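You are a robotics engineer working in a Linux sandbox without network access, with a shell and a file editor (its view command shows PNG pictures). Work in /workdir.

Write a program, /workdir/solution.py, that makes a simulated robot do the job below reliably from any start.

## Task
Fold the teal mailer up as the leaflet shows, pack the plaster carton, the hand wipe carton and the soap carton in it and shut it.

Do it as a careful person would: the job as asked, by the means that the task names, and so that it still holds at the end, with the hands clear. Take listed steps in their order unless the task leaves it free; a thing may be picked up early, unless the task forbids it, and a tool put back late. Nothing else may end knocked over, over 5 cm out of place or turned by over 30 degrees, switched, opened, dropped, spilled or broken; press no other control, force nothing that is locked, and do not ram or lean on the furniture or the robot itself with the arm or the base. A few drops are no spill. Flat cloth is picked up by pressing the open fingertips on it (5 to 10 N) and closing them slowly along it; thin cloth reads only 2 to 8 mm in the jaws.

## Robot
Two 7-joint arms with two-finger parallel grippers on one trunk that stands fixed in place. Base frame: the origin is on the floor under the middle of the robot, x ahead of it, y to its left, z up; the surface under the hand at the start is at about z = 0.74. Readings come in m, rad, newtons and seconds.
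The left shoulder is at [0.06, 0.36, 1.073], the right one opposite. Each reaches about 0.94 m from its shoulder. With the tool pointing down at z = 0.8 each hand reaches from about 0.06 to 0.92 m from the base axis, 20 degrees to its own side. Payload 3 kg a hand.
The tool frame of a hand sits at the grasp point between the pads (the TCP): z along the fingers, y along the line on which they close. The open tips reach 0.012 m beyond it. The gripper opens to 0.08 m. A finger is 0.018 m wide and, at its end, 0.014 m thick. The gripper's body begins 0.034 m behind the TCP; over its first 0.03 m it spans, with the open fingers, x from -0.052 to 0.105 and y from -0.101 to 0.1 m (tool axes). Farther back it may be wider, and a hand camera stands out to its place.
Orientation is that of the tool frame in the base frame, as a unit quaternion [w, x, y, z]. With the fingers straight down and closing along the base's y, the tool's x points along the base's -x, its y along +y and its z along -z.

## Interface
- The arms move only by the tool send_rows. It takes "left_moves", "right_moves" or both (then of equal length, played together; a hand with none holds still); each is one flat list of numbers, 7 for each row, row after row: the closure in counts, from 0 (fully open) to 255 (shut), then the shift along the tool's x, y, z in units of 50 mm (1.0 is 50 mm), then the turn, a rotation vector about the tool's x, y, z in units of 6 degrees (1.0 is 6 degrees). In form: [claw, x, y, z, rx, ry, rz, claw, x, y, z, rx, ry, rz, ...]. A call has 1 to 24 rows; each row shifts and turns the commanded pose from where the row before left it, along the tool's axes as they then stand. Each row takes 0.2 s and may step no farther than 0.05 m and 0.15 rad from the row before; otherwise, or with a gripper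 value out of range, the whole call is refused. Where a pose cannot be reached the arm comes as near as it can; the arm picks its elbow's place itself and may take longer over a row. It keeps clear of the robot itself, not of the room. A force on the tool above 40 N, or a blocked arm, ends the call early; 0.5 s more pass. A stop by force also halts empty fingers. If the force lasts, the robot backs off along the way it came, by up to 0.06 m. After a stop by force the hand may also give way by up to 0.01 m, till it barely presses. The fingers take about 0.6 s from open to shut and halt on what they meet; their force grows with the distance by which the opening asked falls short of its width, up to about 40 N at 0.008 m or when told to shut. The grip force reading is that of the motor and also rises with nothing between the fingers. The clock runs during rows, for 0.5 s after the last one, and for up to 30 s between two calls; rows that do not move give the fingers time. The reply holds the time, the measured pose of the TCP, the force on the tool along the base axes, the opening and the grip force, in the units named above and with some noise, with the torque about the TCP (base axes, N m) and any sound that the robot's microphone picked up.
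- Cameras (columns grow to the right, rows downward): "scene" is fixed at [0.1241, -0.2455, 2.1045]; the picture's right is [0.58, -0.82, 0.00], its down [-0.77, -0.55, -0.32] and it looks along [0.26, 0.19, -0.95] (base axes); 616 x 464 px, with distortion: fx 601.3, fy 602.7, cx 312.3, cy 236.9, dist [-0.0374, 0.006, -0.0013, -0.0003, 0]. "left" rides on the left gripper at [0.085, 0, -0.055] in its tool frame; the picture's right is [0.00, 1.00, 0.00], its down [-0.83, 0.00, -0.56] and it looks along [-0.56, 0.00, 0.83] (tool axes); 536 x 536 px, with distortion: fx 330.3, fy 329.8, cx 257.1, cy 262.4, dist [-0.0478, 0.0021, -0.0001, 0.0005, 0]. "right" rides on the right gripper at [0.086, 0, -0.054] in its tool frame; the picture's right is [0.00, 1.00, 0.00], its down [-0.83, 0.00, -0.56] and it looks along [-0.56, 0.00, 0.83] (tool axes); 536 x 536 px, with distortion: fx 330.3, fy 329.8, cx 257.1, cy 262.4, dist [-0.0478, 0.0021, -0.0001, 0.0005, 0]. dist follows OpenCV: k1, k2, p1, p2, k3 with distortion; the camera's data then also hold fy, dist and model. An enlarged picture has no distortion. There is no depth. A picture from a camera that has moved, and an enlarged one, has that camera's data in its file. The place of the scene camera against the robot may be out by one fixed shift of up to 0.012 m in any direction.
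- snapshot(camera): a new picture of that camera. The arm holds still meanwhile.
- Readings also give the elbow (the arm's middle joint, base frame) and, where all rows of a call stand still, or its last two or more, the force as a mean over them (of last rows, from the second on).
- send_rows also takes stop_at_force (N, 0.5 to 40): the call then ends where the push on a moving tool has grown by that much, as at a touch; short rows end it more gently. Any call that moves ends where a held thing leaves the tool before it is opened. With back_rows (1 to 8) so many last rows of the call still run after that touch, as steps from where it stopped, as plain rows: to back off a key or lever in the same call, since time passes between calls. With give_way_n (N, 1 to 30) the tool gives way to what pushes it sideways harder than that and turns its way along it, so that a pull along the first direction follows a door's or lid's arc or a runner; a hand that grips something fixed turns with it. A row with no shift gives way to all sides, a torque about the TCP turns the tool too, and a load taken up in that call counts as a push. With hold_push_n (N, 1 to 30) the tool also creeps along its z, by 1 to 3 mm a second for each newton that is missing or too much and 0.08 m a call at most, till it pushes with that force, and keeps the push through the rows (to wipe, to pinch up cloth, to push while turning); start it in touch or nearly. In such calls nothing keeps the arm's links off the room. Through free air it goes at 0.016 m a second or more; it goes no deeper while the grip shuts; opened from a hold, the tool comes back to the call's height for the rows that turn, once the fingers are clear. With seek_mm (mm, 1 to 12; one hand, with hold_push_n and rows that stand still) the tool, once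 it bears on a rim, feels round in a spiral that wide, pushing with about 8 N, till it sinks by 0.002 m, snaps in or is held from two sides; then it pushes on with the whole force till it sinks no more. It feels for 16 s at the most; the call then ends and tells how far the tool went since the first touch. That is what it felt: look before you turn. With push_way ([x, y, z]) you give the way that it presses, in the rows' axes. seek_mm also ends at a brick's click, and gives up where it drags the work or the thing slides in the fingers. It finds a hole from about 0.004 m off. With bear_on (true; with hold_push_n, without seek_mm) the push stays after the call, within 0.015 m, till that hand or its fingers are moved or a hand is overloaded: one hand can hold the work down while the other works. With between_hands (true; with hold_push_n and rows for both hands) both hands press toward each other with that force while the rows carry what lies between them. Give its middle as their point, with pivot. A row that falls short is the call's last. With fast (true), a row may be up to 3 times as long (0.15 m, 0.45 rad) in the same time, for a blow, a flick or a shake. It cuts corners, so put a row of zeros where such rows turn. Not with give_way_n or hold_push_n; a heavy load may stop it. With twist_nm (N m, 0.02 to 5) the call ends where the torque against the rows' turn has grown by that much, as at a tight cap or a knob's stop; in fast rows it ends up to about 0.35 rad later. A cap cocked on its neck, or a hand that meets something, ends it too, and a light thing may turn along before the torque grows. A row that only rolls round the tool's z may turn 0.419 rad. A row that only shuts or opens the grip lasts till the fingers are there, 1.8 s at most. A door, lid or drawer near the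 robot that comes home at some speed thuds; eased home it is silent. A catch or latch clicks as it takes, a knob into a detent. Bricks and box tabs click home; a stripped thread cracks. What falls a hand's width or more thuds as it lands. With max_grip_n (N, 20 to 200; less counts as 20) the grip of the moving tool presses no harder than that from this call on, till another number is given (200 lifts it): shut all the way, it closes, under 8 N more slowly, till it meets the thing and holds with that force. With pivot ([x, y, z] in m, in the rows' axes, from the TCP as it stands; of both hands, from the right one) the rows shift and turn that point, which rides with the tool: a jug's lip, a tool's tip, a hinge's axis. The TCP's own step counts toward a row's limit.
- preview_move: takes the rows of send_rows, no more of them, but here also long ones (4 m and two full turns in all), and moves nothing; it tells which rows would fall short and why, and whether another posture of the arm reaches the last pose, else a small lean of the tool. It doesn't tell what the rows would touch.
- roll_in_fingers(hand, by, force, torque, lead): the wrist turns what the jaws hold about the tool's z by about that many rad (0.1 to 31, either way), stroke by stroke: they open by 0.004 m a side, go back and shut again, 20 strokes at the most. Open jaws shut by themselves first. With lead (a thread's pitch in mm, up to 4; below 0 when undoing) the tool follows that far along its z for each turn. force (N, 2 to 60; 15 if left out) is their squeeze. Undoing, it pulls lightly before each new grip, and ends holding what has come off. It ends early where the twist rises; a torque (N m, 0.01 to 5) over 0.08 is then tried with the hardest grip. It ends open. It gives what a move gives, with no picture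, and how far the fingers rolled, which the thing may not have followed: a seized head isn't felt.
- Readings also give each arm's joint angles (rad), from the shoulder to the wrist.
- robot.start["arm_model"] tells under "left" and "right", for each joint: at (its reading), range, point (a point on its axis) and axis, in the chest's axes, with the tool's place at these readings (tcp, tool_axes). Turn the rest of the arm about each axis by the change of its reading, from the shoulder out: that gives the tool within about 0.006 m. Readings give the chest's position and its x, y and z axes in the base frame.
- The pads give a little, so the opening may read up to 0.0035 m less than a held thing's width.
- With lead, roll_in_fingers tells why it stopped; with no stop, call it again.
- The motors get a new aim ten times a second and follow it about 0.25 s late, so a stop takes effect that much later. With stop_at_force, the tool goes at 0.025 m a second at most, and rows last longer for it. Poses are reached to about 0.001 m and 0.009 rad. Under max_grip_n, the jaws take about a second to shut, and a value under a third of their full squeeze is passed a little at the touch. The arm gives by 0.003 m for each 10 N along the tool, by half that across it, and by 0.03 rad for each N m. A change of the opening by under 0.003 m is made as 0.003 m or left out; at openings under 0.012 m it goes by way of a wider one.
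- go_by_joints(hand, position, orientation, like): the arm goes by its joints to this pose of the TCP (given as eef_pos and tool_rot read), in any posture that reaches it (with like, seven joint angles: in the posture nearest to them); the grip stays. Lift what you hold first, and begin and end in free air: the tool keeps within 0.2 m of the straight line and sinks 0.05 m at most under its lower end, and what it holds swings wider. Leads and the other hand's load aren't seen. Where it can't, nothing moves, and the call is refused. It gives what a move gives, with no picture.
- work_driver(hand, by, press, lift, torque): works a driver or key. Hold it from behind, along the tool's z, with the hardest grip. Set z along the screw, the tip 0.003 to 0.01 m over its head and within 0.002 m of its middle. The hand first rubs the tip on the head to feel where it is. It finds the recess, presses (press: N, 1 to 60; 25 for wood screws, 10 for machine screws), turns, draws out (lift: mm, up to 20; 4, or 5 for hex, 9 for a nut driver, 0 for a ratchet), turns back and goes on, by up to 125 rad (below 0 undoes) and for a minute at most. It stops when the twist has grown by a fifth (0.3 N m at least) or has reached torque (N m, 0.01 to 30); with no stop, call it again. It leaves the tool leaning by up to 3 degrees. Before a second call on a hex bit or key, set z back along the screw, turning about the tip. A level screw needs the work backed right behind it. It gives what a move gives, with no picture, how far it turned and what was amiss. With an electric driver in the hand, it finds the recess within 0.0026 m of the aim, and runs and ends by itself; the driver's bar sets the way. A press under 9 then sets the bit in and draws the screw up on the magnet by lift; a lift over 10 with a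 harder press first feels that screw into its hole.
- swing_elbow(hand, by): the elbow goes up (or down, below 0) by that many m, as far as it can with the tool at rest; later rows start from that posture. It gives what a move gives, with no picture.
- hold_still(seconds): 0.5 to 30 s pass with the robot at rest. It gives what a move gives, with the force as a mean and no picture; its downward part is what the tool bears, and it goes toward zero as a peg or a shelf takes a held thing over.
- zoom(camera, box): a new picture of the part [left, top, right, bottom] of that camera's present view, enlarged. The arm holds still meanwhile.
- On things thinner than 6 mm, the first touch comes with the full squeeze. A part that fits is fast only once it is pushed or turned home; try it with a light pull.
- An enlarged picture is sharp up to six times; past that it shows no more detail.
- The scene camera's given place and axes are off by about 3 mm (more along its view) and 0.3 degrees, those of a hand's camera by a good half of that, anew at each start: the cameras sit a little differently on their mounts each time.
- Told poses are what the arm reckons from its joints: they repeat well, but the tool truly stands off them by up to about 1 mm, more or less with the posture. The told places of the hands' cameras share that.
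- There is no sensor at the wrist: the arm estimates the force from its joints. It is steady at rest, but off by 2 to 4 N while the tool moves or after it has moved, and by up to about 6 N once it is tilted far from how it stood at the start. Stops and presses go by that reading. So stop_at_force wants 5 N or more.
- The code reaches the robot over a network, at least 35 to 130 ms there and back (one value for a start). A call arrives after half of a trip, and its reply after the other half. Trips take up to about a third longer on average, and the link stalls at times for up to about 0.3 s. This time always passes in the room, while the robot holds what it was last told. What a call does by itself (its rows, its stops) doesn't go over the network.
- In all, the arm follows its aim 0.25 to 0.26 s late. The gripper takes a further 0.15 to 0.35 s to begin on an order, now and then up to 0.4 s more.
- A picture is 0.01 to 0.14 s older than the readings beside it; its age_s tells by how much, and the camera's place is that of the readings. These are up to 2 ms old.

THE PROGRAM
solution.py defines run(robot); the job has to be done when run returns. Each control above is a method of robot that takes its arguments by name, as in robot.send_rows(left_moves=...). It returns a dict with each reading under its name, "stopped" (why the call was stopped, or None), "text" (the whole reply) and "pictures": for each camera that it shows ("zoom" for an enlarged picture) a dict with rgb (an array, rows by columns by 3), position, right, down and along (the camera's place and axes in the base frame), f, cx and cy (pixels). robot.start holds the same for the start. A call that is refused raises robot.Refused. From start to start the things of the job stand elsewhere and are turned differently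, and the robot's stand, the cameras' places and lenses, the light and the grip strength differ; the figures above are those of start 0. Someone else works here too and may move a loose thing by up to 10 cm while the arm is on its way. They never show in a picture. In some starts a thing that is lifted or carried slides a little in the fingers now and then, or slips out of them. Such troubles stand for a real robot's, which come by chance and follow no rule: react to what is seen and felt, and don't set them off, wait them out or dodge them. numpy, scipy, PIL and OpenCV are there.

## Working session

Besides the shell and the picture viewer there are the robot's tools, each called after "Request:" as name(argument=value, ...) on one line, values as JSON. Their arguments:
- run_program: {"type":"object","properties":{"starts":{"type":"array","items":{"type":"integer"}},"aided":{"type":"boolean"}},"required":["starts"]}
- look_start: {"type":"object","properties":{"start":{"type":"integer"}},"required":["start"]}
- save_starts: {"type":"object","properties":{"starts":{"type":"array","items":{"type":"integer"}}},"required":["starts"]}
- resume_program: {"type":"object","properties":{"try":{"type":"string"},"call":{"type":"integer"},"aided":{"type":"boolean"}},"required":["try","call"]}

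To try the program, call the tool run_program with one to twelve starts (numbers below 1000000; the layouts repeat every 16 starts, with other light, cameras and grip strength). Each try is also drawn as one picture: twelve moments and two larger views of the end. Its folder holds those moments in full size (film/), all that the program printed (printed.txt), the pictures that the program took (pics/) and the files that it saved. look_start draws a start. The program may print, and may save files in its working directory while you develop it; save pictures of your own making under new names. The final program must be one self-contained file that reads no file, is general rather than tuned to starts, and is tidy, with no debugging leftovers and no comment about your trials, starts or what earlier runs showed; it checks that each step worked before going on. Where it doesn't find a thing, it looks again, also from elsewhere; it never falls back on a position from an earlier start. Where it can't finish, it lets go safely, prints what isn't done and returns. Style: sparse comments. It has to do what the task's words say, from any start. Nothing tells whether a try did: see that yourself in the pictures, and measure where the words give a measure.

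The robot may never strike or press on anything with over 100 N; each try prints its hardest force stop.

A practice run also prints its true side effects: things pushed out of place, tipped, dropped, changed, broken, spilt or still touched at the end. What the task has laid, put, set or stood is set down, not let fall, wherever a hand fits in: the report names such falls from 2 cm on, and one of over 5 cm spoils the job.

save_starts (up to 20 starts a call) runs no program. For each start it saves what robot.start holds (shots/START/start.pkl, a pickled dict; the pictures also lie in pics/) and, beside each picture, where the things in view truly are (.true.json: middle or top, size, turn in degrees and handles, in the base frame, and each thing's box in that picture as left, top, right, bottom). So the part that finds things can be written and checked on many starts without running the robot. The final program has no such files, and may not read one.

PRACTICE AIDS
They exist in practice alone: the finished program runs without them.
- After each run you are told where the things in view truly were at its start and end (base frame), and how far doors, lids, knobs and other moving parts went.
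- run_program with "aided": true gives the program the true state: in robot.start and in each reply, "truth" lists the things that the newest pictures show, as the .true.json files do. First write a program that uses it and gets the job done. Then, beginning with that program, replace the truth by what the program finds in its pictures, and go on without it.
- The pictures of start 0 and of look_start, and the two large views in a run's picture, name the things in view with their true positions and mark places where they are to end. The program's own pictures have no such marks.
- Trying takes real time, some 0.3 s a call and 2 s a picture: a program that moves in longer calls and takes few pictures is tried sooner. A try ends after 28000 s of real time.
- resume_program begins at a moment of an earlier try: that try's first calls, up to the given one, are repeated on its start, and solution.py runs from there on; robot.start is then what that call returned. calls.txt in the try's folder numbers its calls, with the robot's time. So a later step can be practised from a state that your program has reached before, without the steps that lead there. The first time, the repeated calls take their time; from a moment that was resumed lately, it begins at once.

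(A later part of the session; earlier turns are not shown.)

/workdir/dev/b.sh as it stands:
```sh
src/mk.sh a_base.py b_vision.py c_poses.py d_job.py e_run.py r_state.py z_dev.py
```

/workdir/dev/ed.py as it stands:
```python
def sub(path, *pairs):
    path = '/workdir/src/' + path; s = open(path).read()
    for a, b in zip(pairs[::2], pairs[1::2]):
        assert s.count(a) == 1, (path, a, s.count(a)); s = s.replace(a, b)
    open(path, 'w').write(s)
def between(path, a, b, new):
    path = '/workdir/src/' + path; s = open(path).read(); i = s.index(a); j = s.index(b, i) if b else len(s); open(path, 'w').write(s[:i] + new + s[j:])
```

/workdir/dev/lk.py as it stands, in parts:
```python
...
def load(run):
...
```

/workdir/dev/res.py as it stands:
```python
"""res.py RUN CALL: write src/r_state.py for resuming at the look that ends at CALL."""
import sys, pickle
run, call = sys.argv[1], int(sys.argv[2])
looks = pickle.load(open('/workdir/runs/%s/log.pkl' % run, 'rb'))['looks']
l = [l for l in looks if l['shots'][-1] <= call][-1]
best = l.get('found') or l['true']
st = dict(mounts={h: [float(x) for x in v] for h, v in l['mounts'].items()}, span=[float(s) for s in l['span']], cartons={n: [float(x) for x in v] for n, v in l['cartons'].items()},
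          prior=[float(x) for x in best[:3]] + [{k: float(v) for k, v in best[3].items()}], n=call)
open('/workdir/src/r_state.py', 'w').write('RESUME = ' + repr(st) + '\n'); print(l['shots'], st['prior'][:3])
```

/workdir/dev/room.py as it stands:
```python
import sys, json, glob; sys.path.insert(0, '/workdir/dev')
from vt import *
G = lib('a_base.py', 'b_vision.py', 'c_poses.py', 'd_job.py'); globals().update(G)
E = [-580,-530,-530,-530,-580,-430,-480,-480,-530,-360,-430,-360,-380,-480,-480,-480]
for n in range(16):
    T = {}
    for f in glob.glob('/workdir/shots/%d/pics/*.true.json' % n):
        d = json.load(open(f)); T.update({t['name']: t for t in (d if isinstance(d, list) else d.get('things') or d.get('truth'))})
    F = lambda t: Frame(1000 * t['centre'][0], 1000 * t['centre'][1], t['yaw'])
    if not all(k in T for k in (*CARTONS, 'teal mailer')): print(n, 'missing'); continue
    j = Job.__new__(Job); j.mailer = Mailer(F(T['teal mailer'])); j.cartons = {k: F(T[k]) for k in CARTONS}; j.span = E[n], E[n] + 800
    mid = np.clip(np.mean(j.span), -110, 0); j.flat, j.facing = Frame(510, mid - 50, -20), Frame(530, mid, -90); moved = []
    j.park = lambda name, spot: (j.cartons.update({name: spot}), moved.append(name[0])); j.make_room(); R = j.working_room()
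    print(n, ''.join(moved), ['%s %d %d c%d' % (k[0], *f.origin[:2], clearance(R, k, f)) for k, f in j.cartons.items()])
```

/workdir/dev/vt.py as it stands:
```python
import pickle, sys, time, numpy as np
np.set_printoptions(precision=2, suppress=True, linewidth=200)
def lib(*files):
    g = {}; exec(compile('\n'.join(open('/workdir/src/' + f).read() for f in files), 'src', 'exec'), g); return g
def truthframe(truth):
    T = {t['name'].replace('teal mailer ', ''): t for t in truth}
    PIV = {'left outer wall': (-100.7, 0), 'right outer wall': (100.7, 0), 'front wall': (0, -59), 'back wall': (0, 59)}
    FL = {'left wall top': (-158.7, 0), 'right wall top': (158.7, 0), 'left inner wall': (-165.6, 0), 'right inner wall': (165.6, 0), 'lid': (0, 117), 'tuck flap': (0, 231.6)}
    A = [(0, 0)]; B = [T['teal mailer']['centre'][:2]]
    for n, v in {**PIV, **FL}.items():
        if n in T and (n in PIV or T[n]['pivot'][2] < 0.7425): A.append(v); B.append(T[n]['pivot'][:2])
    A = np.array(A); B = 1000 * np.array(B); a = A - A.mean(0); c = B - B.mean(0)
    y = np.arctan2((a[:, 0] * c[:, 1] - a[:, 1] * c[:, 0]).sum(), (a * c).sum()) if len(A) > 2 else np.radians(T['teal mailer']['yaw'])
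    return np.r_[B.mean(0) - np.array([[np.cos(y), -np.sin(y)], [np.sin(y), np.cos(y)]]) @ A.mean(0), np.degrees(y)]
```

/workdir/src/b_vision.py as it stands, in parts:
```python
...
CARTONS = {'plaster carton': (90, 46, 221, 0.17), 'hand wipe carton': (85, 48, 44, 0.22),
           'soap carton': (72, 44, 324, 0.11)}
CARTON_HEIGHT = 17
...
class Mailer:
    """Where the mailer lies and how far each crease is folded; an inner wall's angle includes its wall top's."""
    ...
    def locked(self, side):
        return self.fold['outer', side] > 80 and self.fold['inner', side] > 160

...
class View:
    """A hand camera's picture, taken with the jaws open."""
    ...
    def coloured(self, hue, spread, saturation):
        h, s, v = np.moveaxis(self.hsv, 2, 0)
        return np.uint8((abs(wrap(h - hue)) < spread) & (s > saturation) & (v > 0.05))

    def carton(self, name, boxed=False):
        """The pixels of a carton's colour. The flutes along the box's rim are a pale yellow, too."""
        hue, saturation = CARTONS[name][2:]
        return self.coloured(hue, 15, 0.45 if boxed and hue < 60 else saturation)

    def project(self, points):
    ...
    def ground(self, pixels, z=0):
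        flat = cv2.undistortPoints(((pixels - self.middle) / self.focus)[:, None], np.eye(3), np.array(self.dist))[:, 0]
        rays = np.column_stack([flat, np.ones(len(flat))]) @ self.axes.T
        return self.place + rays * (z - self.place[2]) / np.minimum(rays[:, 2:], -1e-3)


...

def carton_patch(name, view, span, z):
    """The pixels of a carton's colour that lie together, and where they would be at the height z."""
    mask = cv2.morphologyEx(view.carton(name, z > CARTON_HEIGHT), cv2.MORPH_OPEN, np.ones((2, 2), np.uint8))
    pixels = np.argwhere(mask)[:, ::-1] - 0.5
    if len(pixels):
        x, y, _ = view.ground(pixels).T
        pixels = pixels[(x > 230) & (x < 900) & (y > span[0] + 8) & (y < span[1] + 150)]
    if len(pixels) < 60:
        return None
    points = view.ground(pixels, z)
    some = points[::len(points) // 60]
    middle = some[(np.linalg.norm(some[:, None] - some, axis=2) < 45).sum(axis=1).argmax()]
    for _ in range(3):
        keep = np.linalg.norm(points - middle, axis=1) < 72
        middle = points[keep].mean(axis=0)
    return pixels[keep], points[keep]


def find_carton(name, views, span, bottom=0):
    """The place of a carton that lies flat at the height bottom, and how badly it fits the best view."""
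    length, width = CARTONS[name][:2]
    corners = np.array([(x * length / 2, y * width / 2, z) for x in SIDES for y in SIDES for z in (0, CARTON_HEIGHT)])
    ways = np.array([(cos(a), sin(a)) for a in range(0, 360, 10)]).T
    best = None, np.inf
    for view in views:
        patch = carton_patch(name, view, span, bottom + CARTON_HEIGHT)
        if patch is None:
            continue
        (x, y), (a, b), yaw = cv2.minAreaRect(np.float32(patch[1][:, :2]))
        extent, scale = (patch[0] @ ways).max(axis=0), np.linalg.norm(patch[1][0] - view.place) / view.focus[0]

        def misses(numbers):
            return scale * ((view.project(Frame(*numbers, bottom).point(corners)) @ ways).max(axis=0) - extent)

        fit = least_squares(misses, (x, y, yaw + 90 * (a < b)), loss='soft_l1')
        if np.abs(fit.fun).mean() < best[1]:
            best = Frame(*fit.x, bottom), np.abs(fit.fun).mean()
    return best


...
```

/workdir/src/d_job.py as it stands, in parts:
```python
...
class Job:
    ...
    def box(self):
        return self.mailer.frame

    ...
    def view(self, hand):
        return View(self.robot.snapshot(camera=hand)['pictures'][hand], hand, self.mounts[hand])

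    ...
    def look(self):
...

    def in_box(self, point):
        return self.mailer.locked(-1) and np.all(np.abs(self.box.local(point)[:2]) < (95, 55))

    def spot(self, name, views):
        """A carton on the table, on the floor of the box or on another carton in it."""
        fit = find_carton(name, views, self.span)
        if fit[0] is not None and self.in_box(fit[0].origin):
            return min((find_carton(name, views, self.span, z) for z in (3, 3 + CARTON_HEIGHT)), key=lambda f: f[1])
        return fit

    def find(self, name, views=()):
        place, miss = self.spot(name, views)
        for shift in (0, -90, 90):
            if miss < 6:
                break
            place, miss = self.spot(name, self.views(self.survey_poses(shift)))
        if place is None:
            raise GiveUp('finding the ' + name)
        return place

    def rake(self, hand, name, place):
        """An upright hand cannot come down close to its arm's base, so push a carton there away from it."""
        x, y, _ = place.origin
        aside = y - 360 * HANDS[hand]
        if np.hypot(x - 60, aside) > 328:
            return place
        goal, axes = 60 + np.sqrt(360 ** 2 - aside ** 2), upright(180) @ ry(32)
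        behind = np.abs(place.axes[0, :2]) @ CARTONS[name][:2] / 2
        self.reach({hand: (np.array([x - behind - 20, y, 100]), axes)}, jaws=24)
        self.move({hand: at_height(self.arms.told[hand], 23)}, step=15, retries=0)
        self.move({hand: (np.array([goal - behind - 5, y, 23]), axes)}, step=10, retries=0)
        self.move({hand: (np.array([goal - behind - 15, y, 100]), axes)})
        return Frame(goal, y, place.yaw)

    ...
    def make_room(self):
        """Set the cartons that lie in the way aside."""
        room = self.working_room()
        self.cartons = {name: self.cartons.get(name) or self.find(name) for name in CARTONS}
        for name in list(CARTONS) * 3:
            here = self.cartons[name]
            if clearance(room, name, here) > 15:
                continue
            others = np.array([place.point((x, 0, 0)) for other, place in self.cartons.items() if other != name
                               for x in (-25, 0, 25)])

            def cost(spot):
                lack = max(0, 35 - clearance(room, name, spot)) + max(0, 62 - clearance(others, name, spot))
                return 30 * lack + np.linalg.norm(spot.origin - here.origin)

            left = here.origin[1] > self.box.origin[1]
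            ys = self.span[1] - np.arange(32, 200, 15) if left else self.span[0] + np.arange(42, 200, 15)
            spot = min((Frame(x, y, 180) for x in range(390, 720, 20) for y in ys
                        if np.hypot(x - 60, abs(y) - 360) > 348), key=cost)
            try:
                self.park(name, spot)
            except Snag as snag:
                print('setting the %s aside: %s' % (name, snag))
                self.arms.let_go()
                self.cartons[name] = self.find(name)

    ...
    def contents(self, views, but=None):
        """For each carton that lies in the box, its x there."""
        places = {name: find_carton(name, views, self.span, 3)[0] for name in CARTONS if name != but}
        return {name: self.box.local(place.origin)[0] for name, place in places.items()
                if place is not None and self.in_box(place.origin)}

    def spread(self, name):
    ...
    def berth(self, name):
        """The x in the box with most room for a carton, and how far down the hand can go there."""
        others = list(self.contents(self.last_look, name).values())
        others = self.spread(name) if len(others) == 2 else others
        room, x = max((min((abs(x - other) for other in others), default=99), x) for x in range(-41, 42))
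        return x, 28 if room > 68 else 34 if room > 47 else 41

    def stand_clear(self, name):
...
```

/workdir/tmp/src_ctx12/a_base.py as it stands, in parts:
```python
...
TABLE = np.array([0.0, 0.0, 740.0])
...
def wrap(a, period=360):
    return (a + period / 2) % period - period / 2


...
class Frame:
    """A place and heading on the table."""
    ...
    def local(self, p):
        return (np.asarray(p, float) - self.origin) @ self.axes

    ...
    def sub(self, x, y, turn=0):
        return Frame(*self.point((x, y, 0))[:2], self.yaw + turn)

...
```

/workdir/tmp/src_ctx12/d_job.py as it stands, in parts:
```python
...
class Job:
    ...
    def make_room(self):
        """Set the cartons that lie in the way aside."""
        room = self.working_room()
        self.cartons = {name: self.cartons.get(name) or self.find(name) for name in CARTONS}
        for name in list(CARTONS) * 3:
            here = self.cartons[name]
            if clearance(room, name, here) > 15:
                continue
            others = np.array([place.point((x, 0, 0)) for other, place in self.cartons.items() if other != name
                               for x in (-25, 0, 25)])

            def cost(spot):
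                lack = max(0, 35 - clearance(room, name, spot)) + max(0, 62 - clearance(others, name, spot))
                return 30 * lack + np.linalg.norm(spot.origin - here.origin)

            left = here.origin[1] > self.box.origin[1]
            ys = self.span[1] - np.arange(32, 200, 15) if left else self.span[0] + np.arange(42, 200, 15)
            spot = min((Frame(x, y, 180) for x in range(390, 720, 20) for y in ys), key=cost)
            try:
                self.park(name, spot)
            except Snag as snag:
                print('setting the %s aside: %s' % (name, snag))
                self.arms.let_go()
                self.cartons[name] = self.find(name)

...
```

```bash
cd /workdir && python3 - <<'EOF'
import sys; sys.path.insert(0, 'dev')
from ed import *
sub('b_vision.py', """    def carton(self, name, boxed=False):
        \"\"\"The pixels of a carton's colour. The flutes along the box's rim are a pale yellow, too.\"\"\"
        hue, saturation = CARTONS[name][2:]
        return self.coloured(hue, 15, 0.45 if boxed and hue < 60 else saturation)
""", """    def carton(self, name):
        return self.coloured(CARTONS[name][2], 15, CARTONS[name][3])
""", "cv2.morphologyEx(view.carton(name, z > CARTON_HEIGHT), cv2", "cv2.morphologyEx(view.carton(name), cv2",
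"def carton_patch(name, view, span, z):", "def carton_patch(name, view, within, z):",
"""        x, y, _ = view.ground(pixels).T
        pixels = pixels[(x > 230) & (x < 900) & (y > span[0] + 8) & (y < span[1] + 150)]
""", """        pixels = pixels[within(view, pixels)]
""", "def find_carton(name, views, span, bottom=0):", "def find_carton(name, views, within, bottom=0):",
"carton_patch(name, view, span, bottom + CARTON_HEIGHT)", "carton_patch(name, view, within, bottom + CARTON_HEIGHT)")
between('d_job.py', "    def in_box(self, point):", "    def find(self, name, views=()):", '''    def in_box(self, point):
        return self.mailer.locked(-1) and np.all(np.abs(self.box.local(point)[:2]) < (95, 55))

    def on_table(self, view, pixels):
        x, y, _ = view.ground(pixels).T
        return (x > 230) & (x < 900) & (y > self.span[0] + 8) & (y < self.span[1] + 150)

    def within_rim(self, view, pixels):
        """The rim itself is left out: its flutes have the hue of the hand wipe carton."""
        return np.all(np.abs(self.box.local(view.ground(pixels, 59))[:, :2]) < (91, 53), axis=1)

    def spot(self, name, views):
        """A carton on the table, on the floor of the box or on another carton in it."""
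        fits = [find_carton(name, views, self.on_table)]
        if self.mailer.locked(-1):
            fits += [find_carton(name, views, self.within_rim, z) for z in (3, 3 + CARTON_HEIGHT)]
        return min(fits, key=lambda fit: fit[1])

''')
sub('d_job.py', "find_carton(name, views, self.span, 3)[0] for name in CARTONS if", "find_carton(name, views, self.within_rim, 3)[0] for name in CARTONS if",
"""        return {name: self.box.local(place.origin)[0] for name, place in places.items()
                if place is not None and self.in_box(place.origin)}
""", """        return {name: self.box.local(place.origin)[0] for name, place in places.items() if place is not None}
""",
"""            spot = min((Frame(x, y, 180) for x in range(390, 720, 20) for y in ys
                        if np.hypot(x - 60, abs(y) - 360) > 348), key=cost)
""", """            spot = min((Frame(x, y, 180) for x in range(390, 720, 20) for y in ys), key=cost)
""", """                return 30 * lack + np.linalg.norm(spot.origin - here.origin)
""", """                cramped = np.hypot(spot.origin[0] - 60, abs(spot.origin[1]) - 360) < 345
                return 30 * lack + 200 * cramped + np.linalg.norm(spot.origin - here.origin)
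""", "if np.hypot(x - 60, aside) > 328:", "if np.hypot(x - 60, aside) > 322:")
EOF
cat > dev/ib.py <<'EOF'
import sys; sys.path.insert(0, '/workdir/dev')
from vt import *
import glob, cv2
globals().update(lib('a_base.py', 'b_vision.py', 'c_poses.py', 'd_job.py'))
for d in sorted(glob.glob('/workdir/runs/%s/log.pkl' % sys.argv[1])):
    L = pickle.load(open(d, 'rb')); S = {s['n']: s for s in L['shots']}
    for s in L['shots']:
        lk = [l for l in L['looks'] if l['shots'][-1] <= s['n'] and l['found']]
        if not lk or s['cam'] == 'scene': continue
        l = lk[-1]
        if l['found'][3]['inner', -1] < 160 or l['found'][3]['wing', 1] > 40: continue
        j = Job.__new__(Job); j.mailer = Mailer(Frame(*l['found'][:3]), l['found'][3]); j.span = l['span']
        ns = l['shots'] if s['n'] == l['shots'][-1] else [s['n']]
        views = [View(S[n]['pic'], S[n]['cam'], np.array(l['mounts'][S[n]['cam']])) for n in ns]
        if len(ns) == 1 and (abs(j.box.local(views[0].place)[0]) > 110): continue
        T = {t['name']: t for n in ns for t in S[n]['truth']}; o = ''
        for name in CARTONS:
            f, m = find_carton(name, views, j.within_rim, 3)
            if f: o += ' | %s %s m%.1f' % (name[:4], j.box.local(f.origin)[:2].round(), m) + (' true %s' % j.box.local(1000 * np.array(T[name]['centre']) - TABLE).round() if name in T else '')
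        print(d.split('/')[3], ns, o)
EOF
python3 dev/ib.py 090_start22; python3 dev/ib.py '092*'; python3 dev/room.py
```

```text
090_start22 [273, 274] 
090_start22 [289, 290]  | plas [62.  3.] m0.9 true [59.  3. 11.]
090_start22 [292]  | plas [59.  5.] m0.8 true [59.  3. 11.]
090_start22 [294]  | plas [59.  6.] m1.1 true [59.  3. 11.]
090_start22 [301, 302]  | plas [61.  4.] m1.0 true [59.  3. 11.]
090_start22 [317, 318]  | plas [62.  3.] m0.9 true [58.  3. 11.]
090_start22 [333, 334]  | plas [90.  2.] m7.8 true [58.  3. 11.] | hand [33.  4.] m1.6 true [23.  3. 23.]
090_start22 [339]  | plas [61.  5.] m3.5 true [58.  3. 11.] | hand [25.  7.] m2.1 true [23.  3. 23.]
090_start22 [341]  | plas [71. 27.] m8.4 true [58.  3. 11.] | hand [22. 19.] m1.9 true [23.  3. 23.]
090_start22 [345]  | plas [64.  6.] m3.4 true [58.  3. 11.] | hand [25.  8.] m2.7 true [23.  3. 23.]
090_start22 [347]  | plas [64. 26.] m8.1 true [58.  3. 11.] | hand [20. 20.] m2.0 true [23.  3. 23.]
090_start22 [352, 353]  | plas [89.  3.] m7.8 true [59.  3. 11.] | hand [32.  4.] m1.4 true [24.  3. 23.]
090_start22 [368, 369]  | plas [88.  3.] m7.8 true [59.  3. 11.] | hand [32.  4.] m1.8 true [24.  3. 23.] | soap [-42.   4.] m1.6 true [-39.   5.  11.]
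090_start22 [371]  | plas [69.  4.] m4.7 true [59.  3. 11.] | hand [27.  7.] m2.1 true [24.  3. 23.] | soap [-40.   6.] m1.2 true [-39.   5.  11.]
090_start22 [373]  | plas [66. 11.] m7.3 true [59.  3. 11.] | hand [30.  7.] m2.2 true [24.  3. 23.] | soap [-40.   7.] m1.0 true [-39.   5.  11.]
090_start22 [379]  | plas [134.  31.] m10.4 true [110.   1.  11.] | hand [107.  25.] m8.3 true [75.  2. 23.] | soap [41. 15.] m6.7 true [41.  2. 34.]
090_start22 [386, 387]  | plas [105.   3.] m8.9 true [69.  2. 11.] | hand [30.  4.] m2.5 true [34.  3. 23.] | soap [4. 3.] m0.7 true [-6.  1. 21.]
092_start1001 [278, 279] 
092_start1001 [287, 288] 
092_start1001 [308, 309]  | plas [-44.   5.] m0.9
092_start1001 [326, 327]  | plas [-65.   4.] m2.2 | hand [-14.   7.] m1.3
092_start1001 [345, 346]  | plas [-66.   5.] m2.6 | hand [-15.   7.] m1.7 | soap [34.  6.] m2.4
092_start2002 [287, 288] 
092_start2002 [305, 306]  | plas [-43.   4.] m0.9
092_start2002 [321, 322]  | plas [-43.   4.] m0.9
092_start2002 [335, 336]  | plas [-43.   5.] m0.8
092_start2002 [349, 350]  | plas [-44.   5.] m0.9
092_start2002 [369, 370]  | plas [-44.   4.] m1.4 | hand [-2. 10.] m1.4
092_start2002 [387, 388]  | plas [-44.   4.] m1.6 | hand [-3.  9.] m1.6 | soap [39.  9.] m1.3
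092_start2002 [398, 399]  | plas [-44.   6.] m1.5 | hand [-4. 10.] m2.1 | soap [40.  8.] m1.3
092_start3003 [267, 268] 
092_start3003 [285, 286]  | plas [-44.  -8.] m0.9
092_start3003 [303, 304]  | plas [-63.  -8.] m1.8 | hand [-15.   1.] m1.3
092_start3003 [321, 322]  | plas [-64.  -8.] m1.8 | hand [-15.   1.] m1.4 | soap [35.  4.] m1.8
092_start4004 [246, 247] 
092_start4004 [264, 265]  | plas [-43.  -5.] m0.9
092_start4004 [287, 288]  | plas [-63.  -6.] m1.5 | hand [-14.   5.] m1.0
092_start4004 [304, 305]  | plas [-63.  -5.] m1.7 | hand [-14.   5.] m1.2
092_start4004 [323, 324]  | plas [-62.  -6.] m1.7 | hand [-14.   4.] m1.4
092_start4004 [342, 343]  | plas [-63.  -5.] m1.7 | hand [-14.   5.] m1.2
092_start4004 [362, 363]  | plas [-63.  -6.] m1.5 | hand [-13.   4.] m1.3
092_start4004 [365, 366]  | plas [-62.  -6.] m1.9 | hand [-13.   5.] m1.3
092_start4004 [384, 385]  | plas [-63.  -6.] m1.9 | hand [-14.   4.] m1.1
092_start4004 [403, 404]  | plas [-62.  -6.] m1.8 | hand [-13.   4.] m1.2
092_start4004 [423, 424]  | plas [-63.  -6.] m1.7 | hand [-14.   5.] m1.3
092_start4004 [442, 443]  | plas [-62.  -5.] m1.5 | hand [-14.   4.] m1.4
092_start4004 [445, 446]  | plas [-63.  -5.] m1.5 | hand [-14.   5.] m1.3
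092_start4004 [464, 465]  | plas [-64.  -5.] m2.0 | hand [-14.   4.] m1.2
092_start4004 [484, 485]  | plas [-63.  -6.] m1.7 | hand [-14.   5.] m1.1
092_start4004 [503, 504]  | plas [-63.  -6.] m1.6 | hand [-14.   4.] m1.1
092_start4004 [522, 523]  | plas [-63.  -5.] m1.7 | hand [-14.   5.] m1.2
092_start5005 [265, 266] 
092_start5005 [283, 284]  | plas [-43.   6.] m0.8
092_start5005 [301, 302]  | plas [-65.   5.] m1.9 | hand [-14.   7.] m1.3
092_start5005 [319, 320]  | plas [-66.   6.] m2.0 | hand [-14.   8.] m1.3
092_start5005 [337, 338]  | plas [-65.   5.] m2.0 | hand [-15.   7.] m1.6 | soap [36.  4.] m1.9
092_start6006 [270, 271] 
092_start6006 [288, 289]  | plas [-45.   2.] m0.9
092_start6006 [306, 307]  | plas [-65.   3.] m2.2 | hand [-15.   3.] m1.3
092_start6006 [324, 325]  | plas [-65.   3.] m2.1 | hand [-15.   3.] m1.9 | soap [ 36. -12.] m1.7
0 hs ['p 383 -421 c20', 'h 490 -538 c44', 's 390 188 c46']
1 ph ['p 390 -473 c45', 'h 610 -473 c39', 's 393 213 c48']
2 ph ['p 390 -473 c45', 'h 690 -398 c40', 's 355 201 c62']
3 phs ['p 390 -473 c45', 'h 610 -473 c39', 's 690 238 c36']
4 ps ['p 430 -538 c45', 'h 335 -358 c29', 's 390 158 c35']
5 phs ['p 610 -388 c35', 'h 710 -313 c45', 's 410 278 c34']
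6 phs ['p 390 -423 c38', 'h 610 -438 c34', 's 610 288 c44']
7 phs ['p 610 -438 c35', 'h 710 -363 c45', 's 630 288 c44']
8 ph ['p 390 -473 c45', 'h 610 -473 c39', 's 397 225 c19']
9 phhh ['p 710 -273 c37', 'h 410 -318 c11', 's 418 295 c22']
10 phs ['p 710 -313 c45', 'h 610 -388 c34', 's 610 338 c44']
11 phhh ['p 690 -288 c40', 'h 410 -318 c11', 's 399 323 c20']
12 phs ['p 390 -338 c35', 'h 690 -293 c45', 's 410 388 c34']
13 phs ['p 690 -408 c45', 'h 390 -423 c40', 's 390 258 c54']
14 phs ['p 690 -363 c35', 'h 390 -423 c40', 's 610 288 c44']
15 ph ['p 610 -438 c35', 'h 710 -363 c45', 's 409 231 c28']
```

```bash
cd /workdir && python3 - <<'EOF'
import sys; sys.path.insert(0, 'dev')
from ed import *
sub('d_job.py', "200 * cramped", "100 * cramped")
EOF
cat >> dev/room.py <<'EOF'
    if n in (9, 11):
        f = j.cartons['hand wipe carton']; d = np.linalg.norm(np.maximum(np.abs(f.local(R)[:, :2]) - [42.5, 24], 0), axis=1); k = d.argsort()[:4]; print(len(R), k, R[k], d[k])
EOF
python3 dev/room.py
```

```text
0 hs ['p 383 -421 c20', 'h 490 -538 c44', 's 390 188 c46']
1 ph ['p 390 -473 c45', 'h 610 -473 c39', 's 393 213 c48']
2 ph ['p 390 -473 c45', 'h 690 -398 c40', 's 355 201 c62']
3 phs ['p 390 -473 c45', 'h 610 -473 c39', 's 690 238 c36']
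4 ps ['p 430 -538 c45', 'h 335 -358 c29', 's 390 158 c35']
5 phs ['p 390 -373 c38', 'h 610 -388 c34', 's 410 278 c34']
6 phs ['p 390 -423 c38', 'h 610 -438 c34', 's 610 288 c44']
7 phs ['p 390 -423 c38', 'h 690 -363 c36', 's 630 288 c44']
8 ph ['p 390 -473 c45', 'h 610 -473 c39', 's 397 225 c19']
9 ph ['p 710 -273 c37', 'h 390 -318 c17', 's 418 295 c22']
61825 [ 1344  1348 61809 61811] [[ 416.81 -276.8     0.  ]
 [ 463.79 -293.91    0.  ]
 [ 480.   -300.      0.  ]
 [ 480.   -360.      0.  ]] [17.2  31.29 47.5  50.8 ]
10 phs ['p 710 -313 c45', 'h 390 -373 c40', 's 610 338 c44']
11 ph ['p 690 -288 c40', 'h 390 -318 c17', 's 399 323 c20']
40317 [ 1344  1348 40301 40303] [[ 416.81 -276.8     0.  ]
 [ 463.79 -293.91    0.  ]
 [ 480.   -300.      0.  ]
 [ 480.   -360.      0.  ]] [17.2  31.29 47.5  50.8 ]
12 phs ['p 390 -338 c35', 'h 690 -293 c45', 's 410 388 c34']
13 phs ['p 390 -423 c38', 'h 610 -438 c34', 's 390 258 c54']
14 phs ['p 690 -363 c35', 'h 390 -423 c40', 's 610 288 c44']
15 ph ['p 390 -423 c38', 'h 690 -363 c36', 's 409 231 c28']
```

```bash
cd /workdir && sed -i 's/100 \* cramped/150 * cramped/' src/d_job.py && python3 dev/room.py | grep -v '^ \|^[0-9]\{4,\}' ; python3 dev/res.py 092_start2002 288; grep -n "look@28[0-9]" runs/092_start2002/looks.txt; sh dev/b.sh
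```

```text
0 hs ['p 383 -421 c20', 'h 490 -538 c44', 's 390 188 c46']
1 ph ['p 390 -473 c45', 'h 610 -473 c39', 's 393 213 c48']
2 ph ['p 390 -473 c45', 'h 690 -398 c40', 's 355 201 c62']
3 phs ['p 390 -473 c45', 'h 610 -473 c39', 's 690 238 c36']
4 ps ['p 430 -538 c45', 'h 335 -358 c29', 's 390 158 c35']
5 phs ['p 610 -388 c35', 'h 710 -313 c45', 's 410 278 c34']
6 phs ['p 390 -423 c38', 'h 610 -438 c34', 's 610 288 c44']
7 phs ['p 390 -423 c38', 'h 690 -363 c36', 's 630 288 c44']
8 ph ['p 390 -473 c45', 'h 610 -473 c39', 's 397 225 c19']
9 ph ['p 710 -273 c37', 'h 390 -318 c17', 's 418 295 c22']
10 phs ['p 710 -313 c45', 'h 610 -388 c34', 's 610 338 c44']
11 ph ['p 690 -288 c40', 'h 390 -318 c17', 's 399 323 c20']
12 phs ['p 390 -338 c35', 'h 690 -293 c45', 's 410 388 c34']
13 phs ['p 390 -423 c38', 'h 610 -438 c34', 's 390 258 c54']
14 phs ['p 690 -363 c35', 'h 390 -423 c40', 's 610 288 c44']
15 ph ['p 610 -438 c35', 'h 710 -363 c45', 's 409 231 c28']
[287, 288] [551.8057045595391, -70.5592128500148, -84.89344158857439]
17:look@288 t608 (552 -71 -84.9) lfe=90 lo=90 li=180 q0.89 2s
```

Request:
resume_program(try="092_start2002", call=288, aided=true)

```text
start 2002: the program ran to its end; ended at 898 s after 146 calls; force stops 2, the hardest at 40 N; side effects: none; picture: runs/098_start2002/film.png
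truly, at the start (base frame, m): teal mailer middle [0.531, -0.167, 0.741], turned 8.0 degrees; plaster carton middle [0.41, -0.396, 0.748], turned -55.0 degrees; teal mailer inside top [0.531, -0.163, 0.743], turned 8.0 degrees; hand wipe carton middle [0.604, -0.377, 0.748], turned -104.0 degrees; soap carton middle [0.355, 0.201, 0.748], turned 92.0 degrees; teal mailer left front ear middle [0.42, -0.269, 0.741], turned to -0.0 degrees (shut 90.0, open 0.0); teal mailer left lid wing middle [0.398, -0.007, 0.741], turned to 0.0 degrees (shut 90.0, open 0.0); teal mailer tuck flap middle [0.497, 0.088, 0.741], turned to -0.0 degrees (shut 90.0, open 0.0); teal mailer lid middle [0.508, 0.006, 0.741], turned to -0.0 degrees (shut 90.0, open 0.0); teal mailer front wall middle [0.543, -0.254, 0.741], turned to 0.0 degrees (shut 90.0, open 0.0); teal mailer left back ear middle [0.397, -0.097, 0.741], turned to 0.0 degrees (shut 90.0, open 0.0); teal mailer back wall middle [0.52, -0.079, 0.741], turned to -0.0 degrees (shut 90.0, open 0.0); teal mailer left wall top middle [0.37, -0.188, 0.741], turned to 0.0 degrees (shut 90.0, open 0.0); teal mailer left outer wall middle [0.403, -0.184, 0.741], turned to -0.0 degrees (shut 90.0, open 0.0); teal mailer left inner wall middle [0.339, -0.192, 0.741], turned to 0.0 degrees (shut 90.0, open 0.0); teal mailer right lid wing middle [0.618, 0.022, 0.741], turned to 0.0 degrees (shut 90.0, open 0.0)
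truly, at the end (base frame, m): teal mailer middle [0.51, -0.033, 0.741], turned -19.0 degrees; teal mailer left wall top middle [0.417, -0.001, 0.8], turned to 90.2 degrees (shut 90.0, open 0.0); teal mailer lid middle [0.51, -0.032, 0.797], turned to 91.1 degrees (shut 90.0, open 0.0); teal mailer front wall middle [0.491, -0.089, 0.77], turned to 89.2 degrees (shut 90.0, open 0.0); teal mailer tuck flap middle [0.492, -0.086, 0.769], turned to 88.4 degrees (shut 90.0, open 0.0); teal mailer back wall middle [0.529, 0.023, 0.771], turned to 91.2 degrees (shut 90.0, open 0.0); teal mailer right wall top middle [0.602, -0.064, 0.8], turned to 89.6 degrees (shut 90.0, open 0.0); teal mailer left back ear middle [0.428, 0.029, 0.769], turned to 89.5 degrees (shut 90.0, open 0.0); teal mailer left lid wing middle [0.426, -0.004, 0.776], turned to 91.4 degrees (shut 90.0, open 0.0); teal mailer left inner wall middle [0.421, -0.002, 0.771], turned to 89.1 degrees (shut 90.0, open 0.0); teal mailer left outer wall middle [0.414, 0.0, 0.771], turned to 89.5 degrees (shut 90.0, open 0.0); teal mailer right lid wing middle [0.594, -0.062, 0.776], turned to 90.7 degrees (shut 90.0, open 0.0); teal mailer right inner wall middle [0.599, -0.063, 0.771], turned to 89.7 degrees (shut 90.0, open 0.0); teal mailer right outer wall middle [0.605, -0.065, 0.771], turned to 89.5 degrees (shut 90.0, open 0.0); mailer leaflet middle [0.864, 0.028, 0.873], turned -88.0 degrees
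truly, parts that move: teal mailer left front ear turns from 90 (shut) to 0 (open) degrees: -0 at the start, -35.8 to 146.1 on the way, 89.5 at the end; teal mailer left lid wing turns from 90 (shut) to 0 (open) degrees: 0 at the start, 0 to 154.7 on the way, 91.4 at the end; teal mailer tuck flap turns from 90 (shut) to 0 (open) degrees: -0 at the start, -0 to 115.4 on the way, 88.4 at the end; teal mailer lid turns from 90 (shut) to 0 (open) degrees: -0 at the start, -46.1 to 91.1 on the way, 91.1 at the end; teal mailer front wall turns from 90 (shut) to 0 (open) degrees: 0 at the start, 0 to 148.7 on the way, 89.2 at the end; teal mailer left back ear turns from 90 (shut) to 0 (open) degrees: 0 at the start, 0 to 150.3 on the way, 89.5 at the end; teal mailer back wall turns from 90 (shut) to 0 (open) degrees: -0 at the start, -0.3 to 132.6 on the way, 91.2 at the end; teal mailer left wall top turns from 90 (shut) to 0 (open) degrees: 0 at the start, -0.1 to 98.2 on the way, 90.2 at the end
packing the hand wipe carton: stopped in row 9 (right hand): the held thing left the tool; the commanded pose is now the measured one
packing the hand wipe carton: no room for the fingers beside the hand wipe carton
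done
```

```bash
cd /workdir && cat > dev/cb.py <<'EOF'
"""Cartons in the box's true frame at each look."""
import sys; sys.path.insert(0, '/workdir/dev')
from vt import *
globals().update(lib('a_base.py', 'b_vision.py'))
L = pickle.load(open('/workdir/runs/%s/log.pkl' % sys.argv[1], 'rb')); S = {s['n']: s for s in L['shots']}
for l in L['looks']:
    if not l['true'] or l['true'][3]['inner', -1] < 160: continue
    B = Frame(*l['true'][:3]); T = {t['name']: t for n in l['shots'] for t in S[n]['truth']}
    print(l['shots'][-1], B.origin[:2].round(), *['%s %s %d t%s' % (n[:4], B.local(1000 * np.array(T[n]['centre']) - TABLE).round(), wrap(T[n]['yaw'] - B.yaw, 180), T[n].get('tilt')) for n in CARTONS if n in T])
EOF
python3 dev/cb.py 098_start2002; cut -c1-210 runs/098_start2002/moves.txt | sed -n 1,92p
```

```text
291 [549. -71.] plas [ 337. -186.    8.] 85 t0 hand [317. 117.   8.] 85 t0 soap [-286. -172.    8.] -2 t0
309 [549. -71.] plas [40.  7. 11.] -89 t0 hand [317. 117.   8.] 85 t0 soap [-286. -172.    8.] -2 t0
325 [549. -71.] plas [40.  7. 11.] -89 t0 hand [58.  6. 28.] -89 t0 soap [-286. -172.    8.] -2 t0
339 [549. -73.] plas [40.  7. 11.] -89 t0 hand [57.  7. 28.] -89 t0 soap [-290. -170.    8.] -2 t0
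360 [549. -73.] plas [40.  7. 11.] -89 t0 hand [57.  7. 28.] -89 t0 soap [-41.  10.  11.] -89 t0
379 [553. -72.] plas [40.  7. 11.] -89 t0 hand [58.  6. 28.] 89 t0 soap [-40.  10.  11.] -89 t0
399 [559. -71.] plas [40.  6. 11.] -89 t0 hand [59.  6. 28.] 89 t0 soap [-41.  10.  11.] -89 t0
410 [510. -31.] plas [41.  6. 11.] -89 t0 hand [58.  6. 28.] -89 t0 soap [-41.  10.  11.] -88 t0
418 [511. -29.] plas [42.  6. 11.] -89 t0 hand [58.  6. 28.] 89 t0 soap [-41.  10.  11.] -89 t0
434 [510. -33.] plas [42.  7. 11.] -89 t0 hand [60.  8. 28.] -89 t0 soap [-43.  11.  11.] -89 t0
289 t610 views:820 l[-145    7  334] e0.7 F[-1 -1 -1] o80 r[130 -17 335] e0.9 F[ 0  0 -1] o80 T=43 L=-21 ro=90 ri=179 lo=90 rfe=90 li=179 M[ 0 -3] -1 t0
292 t614 pick:951 l[-406  -65  300] e1.2 F[-1  0  0] o80 r[ 335 -192  130] e0.5 F[ 0 -1  0] o80 rbe=90 F=90 M[ 0 -3] -0 t0
294 t616 pick:959 r[ 336 -192   84] e0.9 F[-1  0  0] o80  M[ 0 -3] -0 t0
296 t617 pick:963 r[ 335 -192   78] e0.3 F[-1 -1 -1] o58  M[ 0 -3] -0 t0
297 t620 <genexpr>:197 r[ 335 -192   20] e0.5 F[1 0 0] o58  M[ 0 -3] -0 t0
298 t622 pick:966 r[ 335 -192   20] e0.4 F[0 0 0] o44  M[ 0 -3] -0 t0
299 t623 pick:969 r[ 335 -192   48] e0.8 F[ 1  0 -1] o44  M[ 0 -3] -0 t0
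300 t626 pack:1332 r[259   4  48] e0.9 F[ 1  0 -1] o44 B=89 M[ 0 -3] -0 t0
302 t629 pack:1338 r[40  4 49] e1.3 F[ 1  0 -1] o44  M[ 0 -3] -0 t0
303 t630 <genexpr>:197 r[40  5 29] e1.4 F[-2  0  0] o44 lbe=90 M[ 0 -3] -0 t0
304 t632 pack:1340 r[40  5 29] e1.5 F[-2  0  0] o53  M[ 0 -3] -0 t0
305 t633 pack:1342 r[40  4 91] e1.2 F[ 0  0 -1] o53  M[ 0 -3] -0 t0
306 t634 views:820 l[-406  -65  300] e1.1 F[-1 -2 -2] o80 r[ 42   4 272] e1.8 F[ 0 -1 -2] o53  M[ 0 -3] -0 t0
307 t637 views:820 l[-145    7  335] e0.8 F[ 0  0 -3] o80 r[130 -18 336] e1.0 F[-1 -1 -1] o80  M[ 0 -3] -1 t0
310 t643 pick:951 l[-407  -65  300] e0.9 F[ 0 -1 -1] o80 r[317 112 130] e0.9 F[1 0 0] o80  M[ 0 -2] -1 t0
312 t644 pick:959 r[318 111  86] e0.8 F[ 0 -1 -1] o80  M[ 0 -2] -1 t0
314 t646 pick:963 r[319 111  78] e0.6 F[ 1  0 -1] o60  M[ 0 -2] -1 t0
315 t649 <genexpr>:197 r[317 112  20] e1.1 F[-1  1 -1] o60  M[ 0 -2] -1 t0
316 t651 pick:966 r[318 112  20] e0.8 F[0 1 0] o46  M[ 0 -2] -1 t0
317 t652 pick:969 r[318 111  49] e0.7 F[ 0  1 -1] o46  M[ 0 -2] -1 t0
318 t654 pack:1332 r[260   4  49] e1.0 F[-1  0 -1] o46  M[ 0 -3] -0 t0
320 t656 pack:1338 r[20  4 94] e76.6 F[-1  0  0] o0  M[ 0 -3] -0 t0 STOP stopped in row 9 (right hand): the held thing left the tool; the commanded pose is now the
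321 t658 let_go:244 l[-406  -65  300] e1.0 F[ 1 -2 -1] o80 r[20  4 94] e0.3 F[-1 -1  0] o0  M[ 0 -3] -0 t0
322 t661 let_go:252 r[ 20   4 269] e0.8 F[-1  0  0] o0  M[ 0 -3] -0 t0
323 t665 views:820 l[-145    8  334] e1.2 F[ 0 -2 -2] o80 r[129 -17 335] e0.8 F[1 0 0] o80  M[ 0 -2] -1 t0
326 t670 pick:951 l[-406  -65  300] e1.7 F[-1  0  0] o80 r[ 60   4 150] e1.2 F[1 0 0] o80  M[ 0 -3] -0 t0
328 t672 pick:959 r[ 58   5 106] e0.7 F[ 1  0 -1] o80  M[ 0 -3] -0 t0
330 t674 pick:963 r[58  6 98] e0.8 F[ 1 -1  1] o60  M[ 0 -3] -0 t0
331 t676 <genexpr>:197 r[57  6 73] e33.1 F[ 0 -2  2] o60  M[ 0 -3] -0 t0 STOP stopped in row 8 (right hand): the force on the tool changed by as much as was asked; the 
332 t677 <genexpr>:197 r[57  6 73] e33.3 F[0 0 1] o60  M[ 0 -3] -0 t0 STOP stopped in row 3 (right hand): the force on the tool changed by as much as was asked; the 
333 t679 <genexpr>:197 r[57  6 73] e33.2 F[-2  0  4] o59  M[ 1 -3] -1 t0 STOP stopped in row 3 (right hand): the force on the tool changed by as much as was asked; the 
334 t680 let_go:244 l[-406  -65  300] e1.5 F[ 0 -4 -2] o80 r[58  5 73] e0.5 F[-2  1  4] o59  M[ 1 -3] -0 t0
335 t682 let_go:249 r[58  5 73] e1.0 F[0 0 0] o72  M[ 2 -3] -0 t0
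336 t686 let_go:252 r[ 60   5 270] e3.0 F[ 0  0 -1] o72  M[ 2 -3] -0 t0
337 t689 views:820 l[-144    7  335] e1.6 F[-2 -1  0] o80 r[130 -18 335] e0.7 F[1 1 0] o80  M[ 3 -3] -0 t0
340 t695 views:820 l[-406  -65  300] e1.0 F[-1 -1 -1] o80 r[  1   5 129] e1.5 F[ 0 -1  0] o80  M[ 0 -3] -0 t0
342 t697 pick:951 l[-406  -65  300] e1.1 F[-2 -3 -2] o80 r[  0   4 269] e0.7 F[-1 -1  0] o80  M[ 0 -3] -0 t0
343 t700 pick:951 l[-289 -175  131] e2.2 F[-1 -2  1] o80 r[ 389 -137  300] e0.4 F[ 1 -1  0] o80 lfe=90 M[ 0 -3] -0 t0
345 t702 pick:959 l[-288 -171   86] e1.9 F[0 0 0] o80  M[ 0 -3] -0 t0
347 t703 pick:963 l[-289 -171   79] e1.7 F[-2 -2  0] o56  M[ 0 -3] -0 t0
348 t706 <genexpr>:197 l[-289 -171   21] e1.8 F[ 0 -2 -1] o56  M[ 0 -3] -0 t0
349 t708 pick:966 l[-289 -171   22] e2.0 F[-1 -2 -2] o43  M[ 0 -3] -0 t0
350 t709 pick:969 l[-289 -172   49] e1.8 F[ 0  0 -2] o43  M[ 0 -3] -0 t0
351 t712 pack:1332 l[-258    4   48] e1.7 F[-1  0 -1] o43  M[ 0 -3] -0 t0
353 t715 pack:1338 l[-40   7  48] e1.4 F[-2 -2 -1] o43  M[ 0 -3] -0 t0
354 t716 <genexpr>:197 l[-40   7  29] e1.7 F[-1 -2 -2] o43  M[ 0 -3] -0 t0
355 t718 pack:1340 l[-40   8  28] e1.5 F[-1 -1  0] o52  M[ 0 -3] -0 t0
356 t719 pack:1342 l[-40   7  90] e2.0 F[-2 -2 -1] o52  M[ 0 -3] -0 t0
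357 t721 views:820 l[-40   9 271] e1.3 F[-1 -1 -1] o52 r[ 389 -136  300] e0.5 F[0 1 0] o80  M[ 0 -3] -0 t0
358 t724 views:820 l[-144    8  335] e1.1 F[ 0 -1 -2] o80 r[129 -16 334] e1.3 F[-1  0  0] o80  M[ 0 -3] -0 t0
361 t732 hold_front:1170 l[-43 -73 281] e1.1 F[-1 -1 -2] o36 r[208 114 282] e1.6 F[2 0 2] o0  M[ 0 -3] 0 t0
362 t735 hold_front:1170 l[-23 -90 112] e1.3 F[0 0 0] o36 r[224 141  96] e2.4 F[2 1 1] o0  M[ 0 -3] -0 t0
363 t736 hold_front:1172 l[-23 -60  51] e1.3 F[ 0 -3 -1] o36 r[224 140  96] e2.3 F[3 1 1] o0  M[ 0 -3] -0 t0
364 t738 hold_front:1173 l[-23 -59  52] e1.0 F[-1 -2 -1] o3 r[224 141  96] e2.2 F[3 1 1] o0  M[0 0] 0 t0
365 t739 hold_front:1174 l[-22 -58  52] e2.6 F[-3 -1  4] o3 r[224 141  96] e2.2 F[2 1 1] o0  M[0 0] 0 t0
366 t740 fold_wing:1356 l[-22 -58  52] e2.6 F[-2 -2  4] o3 r[140 141  96] e2.6 F[1 1 2] o46  M[0 0] 0 t0
367 t743 fold_wing:1357 l[-22 -59  52] e2.6 F[-3 -3  4] o3 r[139 100 126] e2.3 F[2 2 1] o46 rw=8 B=91 M[0 0] -0 t0
368 t747 fold_wing:1358 l[-24 -58  52] e2.1 F[-4 -2  5] o3 r[ 77  56 125] e2.5 F[3 0 1] o46 rw=129 L=-4 M[-2  1] 1 t0
369 t749 fold_wing:1360 l[-24 -58  52] e2.1 F[-6 -3  6] o3 r[ 70  55 125] e2.7 F[3 1 1] o18 rw=154 L=-2 M[-3  1] 1 t0
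370 t756 fold_wing:1361 l[-24 -58  52] e2.1 F[-6 -3  5] o3 r[ 70  56 125] e2.8 F[4 1 1] o18  M[-2  1] 1 t0
371 t757 fold_wing:1362 l[-24 -58  52] e2.1 F[-4 -2  5] o3 r[ 76  54 125] e2.4 F[2 1 2] o46 rw=127 L=-6 M[-2  1] 1 t0
372 t759 fold_wing:1363 l[-24 -58  52] e2.1 F[-5 -3  5] o3 r[194  50 126] e2.4 F[1 0 1] o46 rw=91 M[-2  1] 1 t0
373 t761 leave_front:1178 l[-23 -58  52] e0.9 F[-1 -2  0] o36 r[194  50 125] e2.5 F[1 0 1] o46  M[-1  1] 0 t0
374 t762 leave_front:1179 l[-24 -97 152] e0.5 F[-1 -2 -2] o36 r[194  50 125] e2.5 F[1 1 2] o46  M[-1  1] 0 t0
375 t764 views:820 l[-23 -97 271] e1.5 F[-2 -1  0] o36 r[193  50 270] e1.8 F[1 2 1] o46  M[-1  1] 0 t0
376 t769 views:820 l[-148  -12  330] e1.2 F[-2 -2 -1] o80 r[123 -23 330] e2.2 F[0 0 0] o80  M[-1  1] 0 t0
377 t770 views:820 l[-157   -5  335] e1.3 F[-2 -1 -1] o80 r[118 -28 334] e2.3 F[0 0 0] o80  M[-1  1] 0 t0
380 t779 hold_front:1170 l[-209  112  282] e1.3 F[-2 -2  1] o0 r[ 42 -78 282] e1.7 F[-1 -1  0] o35  M[ 0 -4] -0 t0
381 t781 hold_front:1170 l[-220  140   96] e1.5 F[-2  0  2] o0 r[ 26 -88 110] e2.8 F[ 0 -1 -1] o35  M[ 0 -4] -0 t0
382 t783 hold_front:1172 l[-221  140   96] e1.1 F[-2 -1  1] o0 r[ 25 -57  51] e2.5 F[0 0 0] o35  M[ 0 -4] -1 t0
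383 t784 hold_front:1173 l[-221  140   96] e1.2 F[-2 -1  1] o0 r[ 26 -57  51] e2.6 F[ 0 -1  1] o3  M[0 2] 0 t0
384 t785 hold_front:1174 l[-221  140   96] e1.2 F[-2 -2  1] o0 r[ 25 -56  51] e3.2 F[ 0 -1  5] o3  M[0 2] 0 t0
385 t787 fold_wing:1356 l[-138  140   95] e1.0 F[-2 -1  1] o46 r[ 25 -56  51] e3.2 F[0 0 5] o3  M[0 2] 0 t0
386 t789 fold_wing:1357 l[-137   99  126] e0.8 F[-2  0  0] o46 r[ 26 -56  51] e3.2 F[ 1 -1  5] o3 lw=3 M[0 2] 0 t0
387 t794 fold_wing:1358 l[-74  55 125] e0.6 F[-4 -3  1] o46 r[ 26 -56  51] e3.8 F[2 0 5] o3 lw=131 L=-3 T=41 M[1 3] -0 t0
388 t795 fold_wing:1360 l[-68  54 125] e0.8 F[-5 -2  1] o18 r[ 26 -56  51] e3.8 F[3 0 6] o3 lw=155 L=-1 M[1 3] -1 t0
389 t802 fold_wing:1361 l[-68  54 125] e0.9 F[-5 -2  1] o18 r[ 26 -56  51] e3.8 F[2 0 6] o3  M[1 3] -1 t0
390 t803 fold_wing:1362 l[-73  53 126] e0.5 F[-2 -2  0] o46 r[ 26 -56  51] e3.4 F[1 0 6] o3 lw=130 L=-4 M[0 2] 0 t0
391 t806 fold_wing:1363 l[-191   49  126] e0.9 F[-2  0  1] o46 r[ 26 -56  51] e3.3 F[2 0 6] o3 lw=92 M[0 3] -0 t0
392 t807 leave_front:1178 l[-191   49  126] e0.6 F[-2 -1  0] o46 r[ 26 -56  51] e3.2 F[0 0 0] o36  M[0 3] -0 t0
393 t808 leave_front:1179 l[-191   49  125] e0.7 F[-1  0  1] o46 r[ 26 -96 150] e2.8 F[0 0 0] o36  M[0 2] -0 t0
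394 t810 views:820 l[-191   49  270] e0.5 F[-2 -2  1] o46 r[ 25 -96 269] e2.0 F[0 0 0] o36  M[0 2] -0 t0
395 t816 views:820 l[-142   -2  331] e1.3 F[-2 -1  0] o80 r[129 -36 331] e1.6 F[0 0 0] o80  M[0 3] -0 t0
396 t817 views:820 l[-138   -5  336] e1.4 F[-1 -1 -2] o80 r[136 -32 335] e1.6 F[-1 -1 -1] o80  M[0 3] -0 t0
397 t818 elbows_out:236 l[-138   -6  335] e1.5 F[-2  0 -1] o80 r[136 -32 335] e1.8 F[-1 -1 -1] o80  M[0 3] -0 t0
400 t824 hold_front:1170 l[-22 -90 112] e1.9 F[-2  0 -1] o36 r[ 387 -153  300] e0.9 F[ 0  0 -1] o0  M[ 0 -4] -1 t0
401 t826 hold_front:1172 l[-23 -59  51] e1.5 F[-2 -2  0] o36  M[ 0 -4] -1 t0
402 t827 hold_front:1173 l[-23 -60  51] e1.3 F[-2 -1  0] o3  M[0 0] 0 t0
403 t828 hold_front:1174 l[-23 -59  51] e2.2 F[-1  0  3] o3  M[0 1] 0 t0
404 t832 carry:1183 l[ -2 -95  52] e1.7 F[-2  0 -1] o3 B=90 M[-45 -49] 64 t1
405 t834 leave_front:1178 l[-23 -60  52] e1.7 F[-1  2 -2] o36  M[ 0 -1] -0 t0
406 t835 leave_front:1179 l[-23 -98 152] e1.0 F[-1  0 -2] o36 T=44 L=-8 M[ 0 -1] -0 t0
```

```bash
cd /workdir && python3 - <<'EOF'
import sys; sys.path.insert(0, 'dev')
from ed import *
sub('d_job.py', """        room, x = max((min((abs(x - other) for other in others), default=99), x) for x in range(-41, 42))
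        return x, 28 if room > 68 else 34 if room > 47 else 41
""", """        rooms = {x: min((abs(x - other) for other in others), default=99) for x in range(-41, 42)}
        x = max(rooms, key=rooms.get)
        return x, 28 if rooms[x] > 68 else 34 if rooms[x] > 47 else 41
""")
EOF
python3 dev/res.py 092_start6006 271; sh dev/b.sh
```

```text
[270, 271] [536.907914155509, -77.8068532464032, -90.2574546902051]
```

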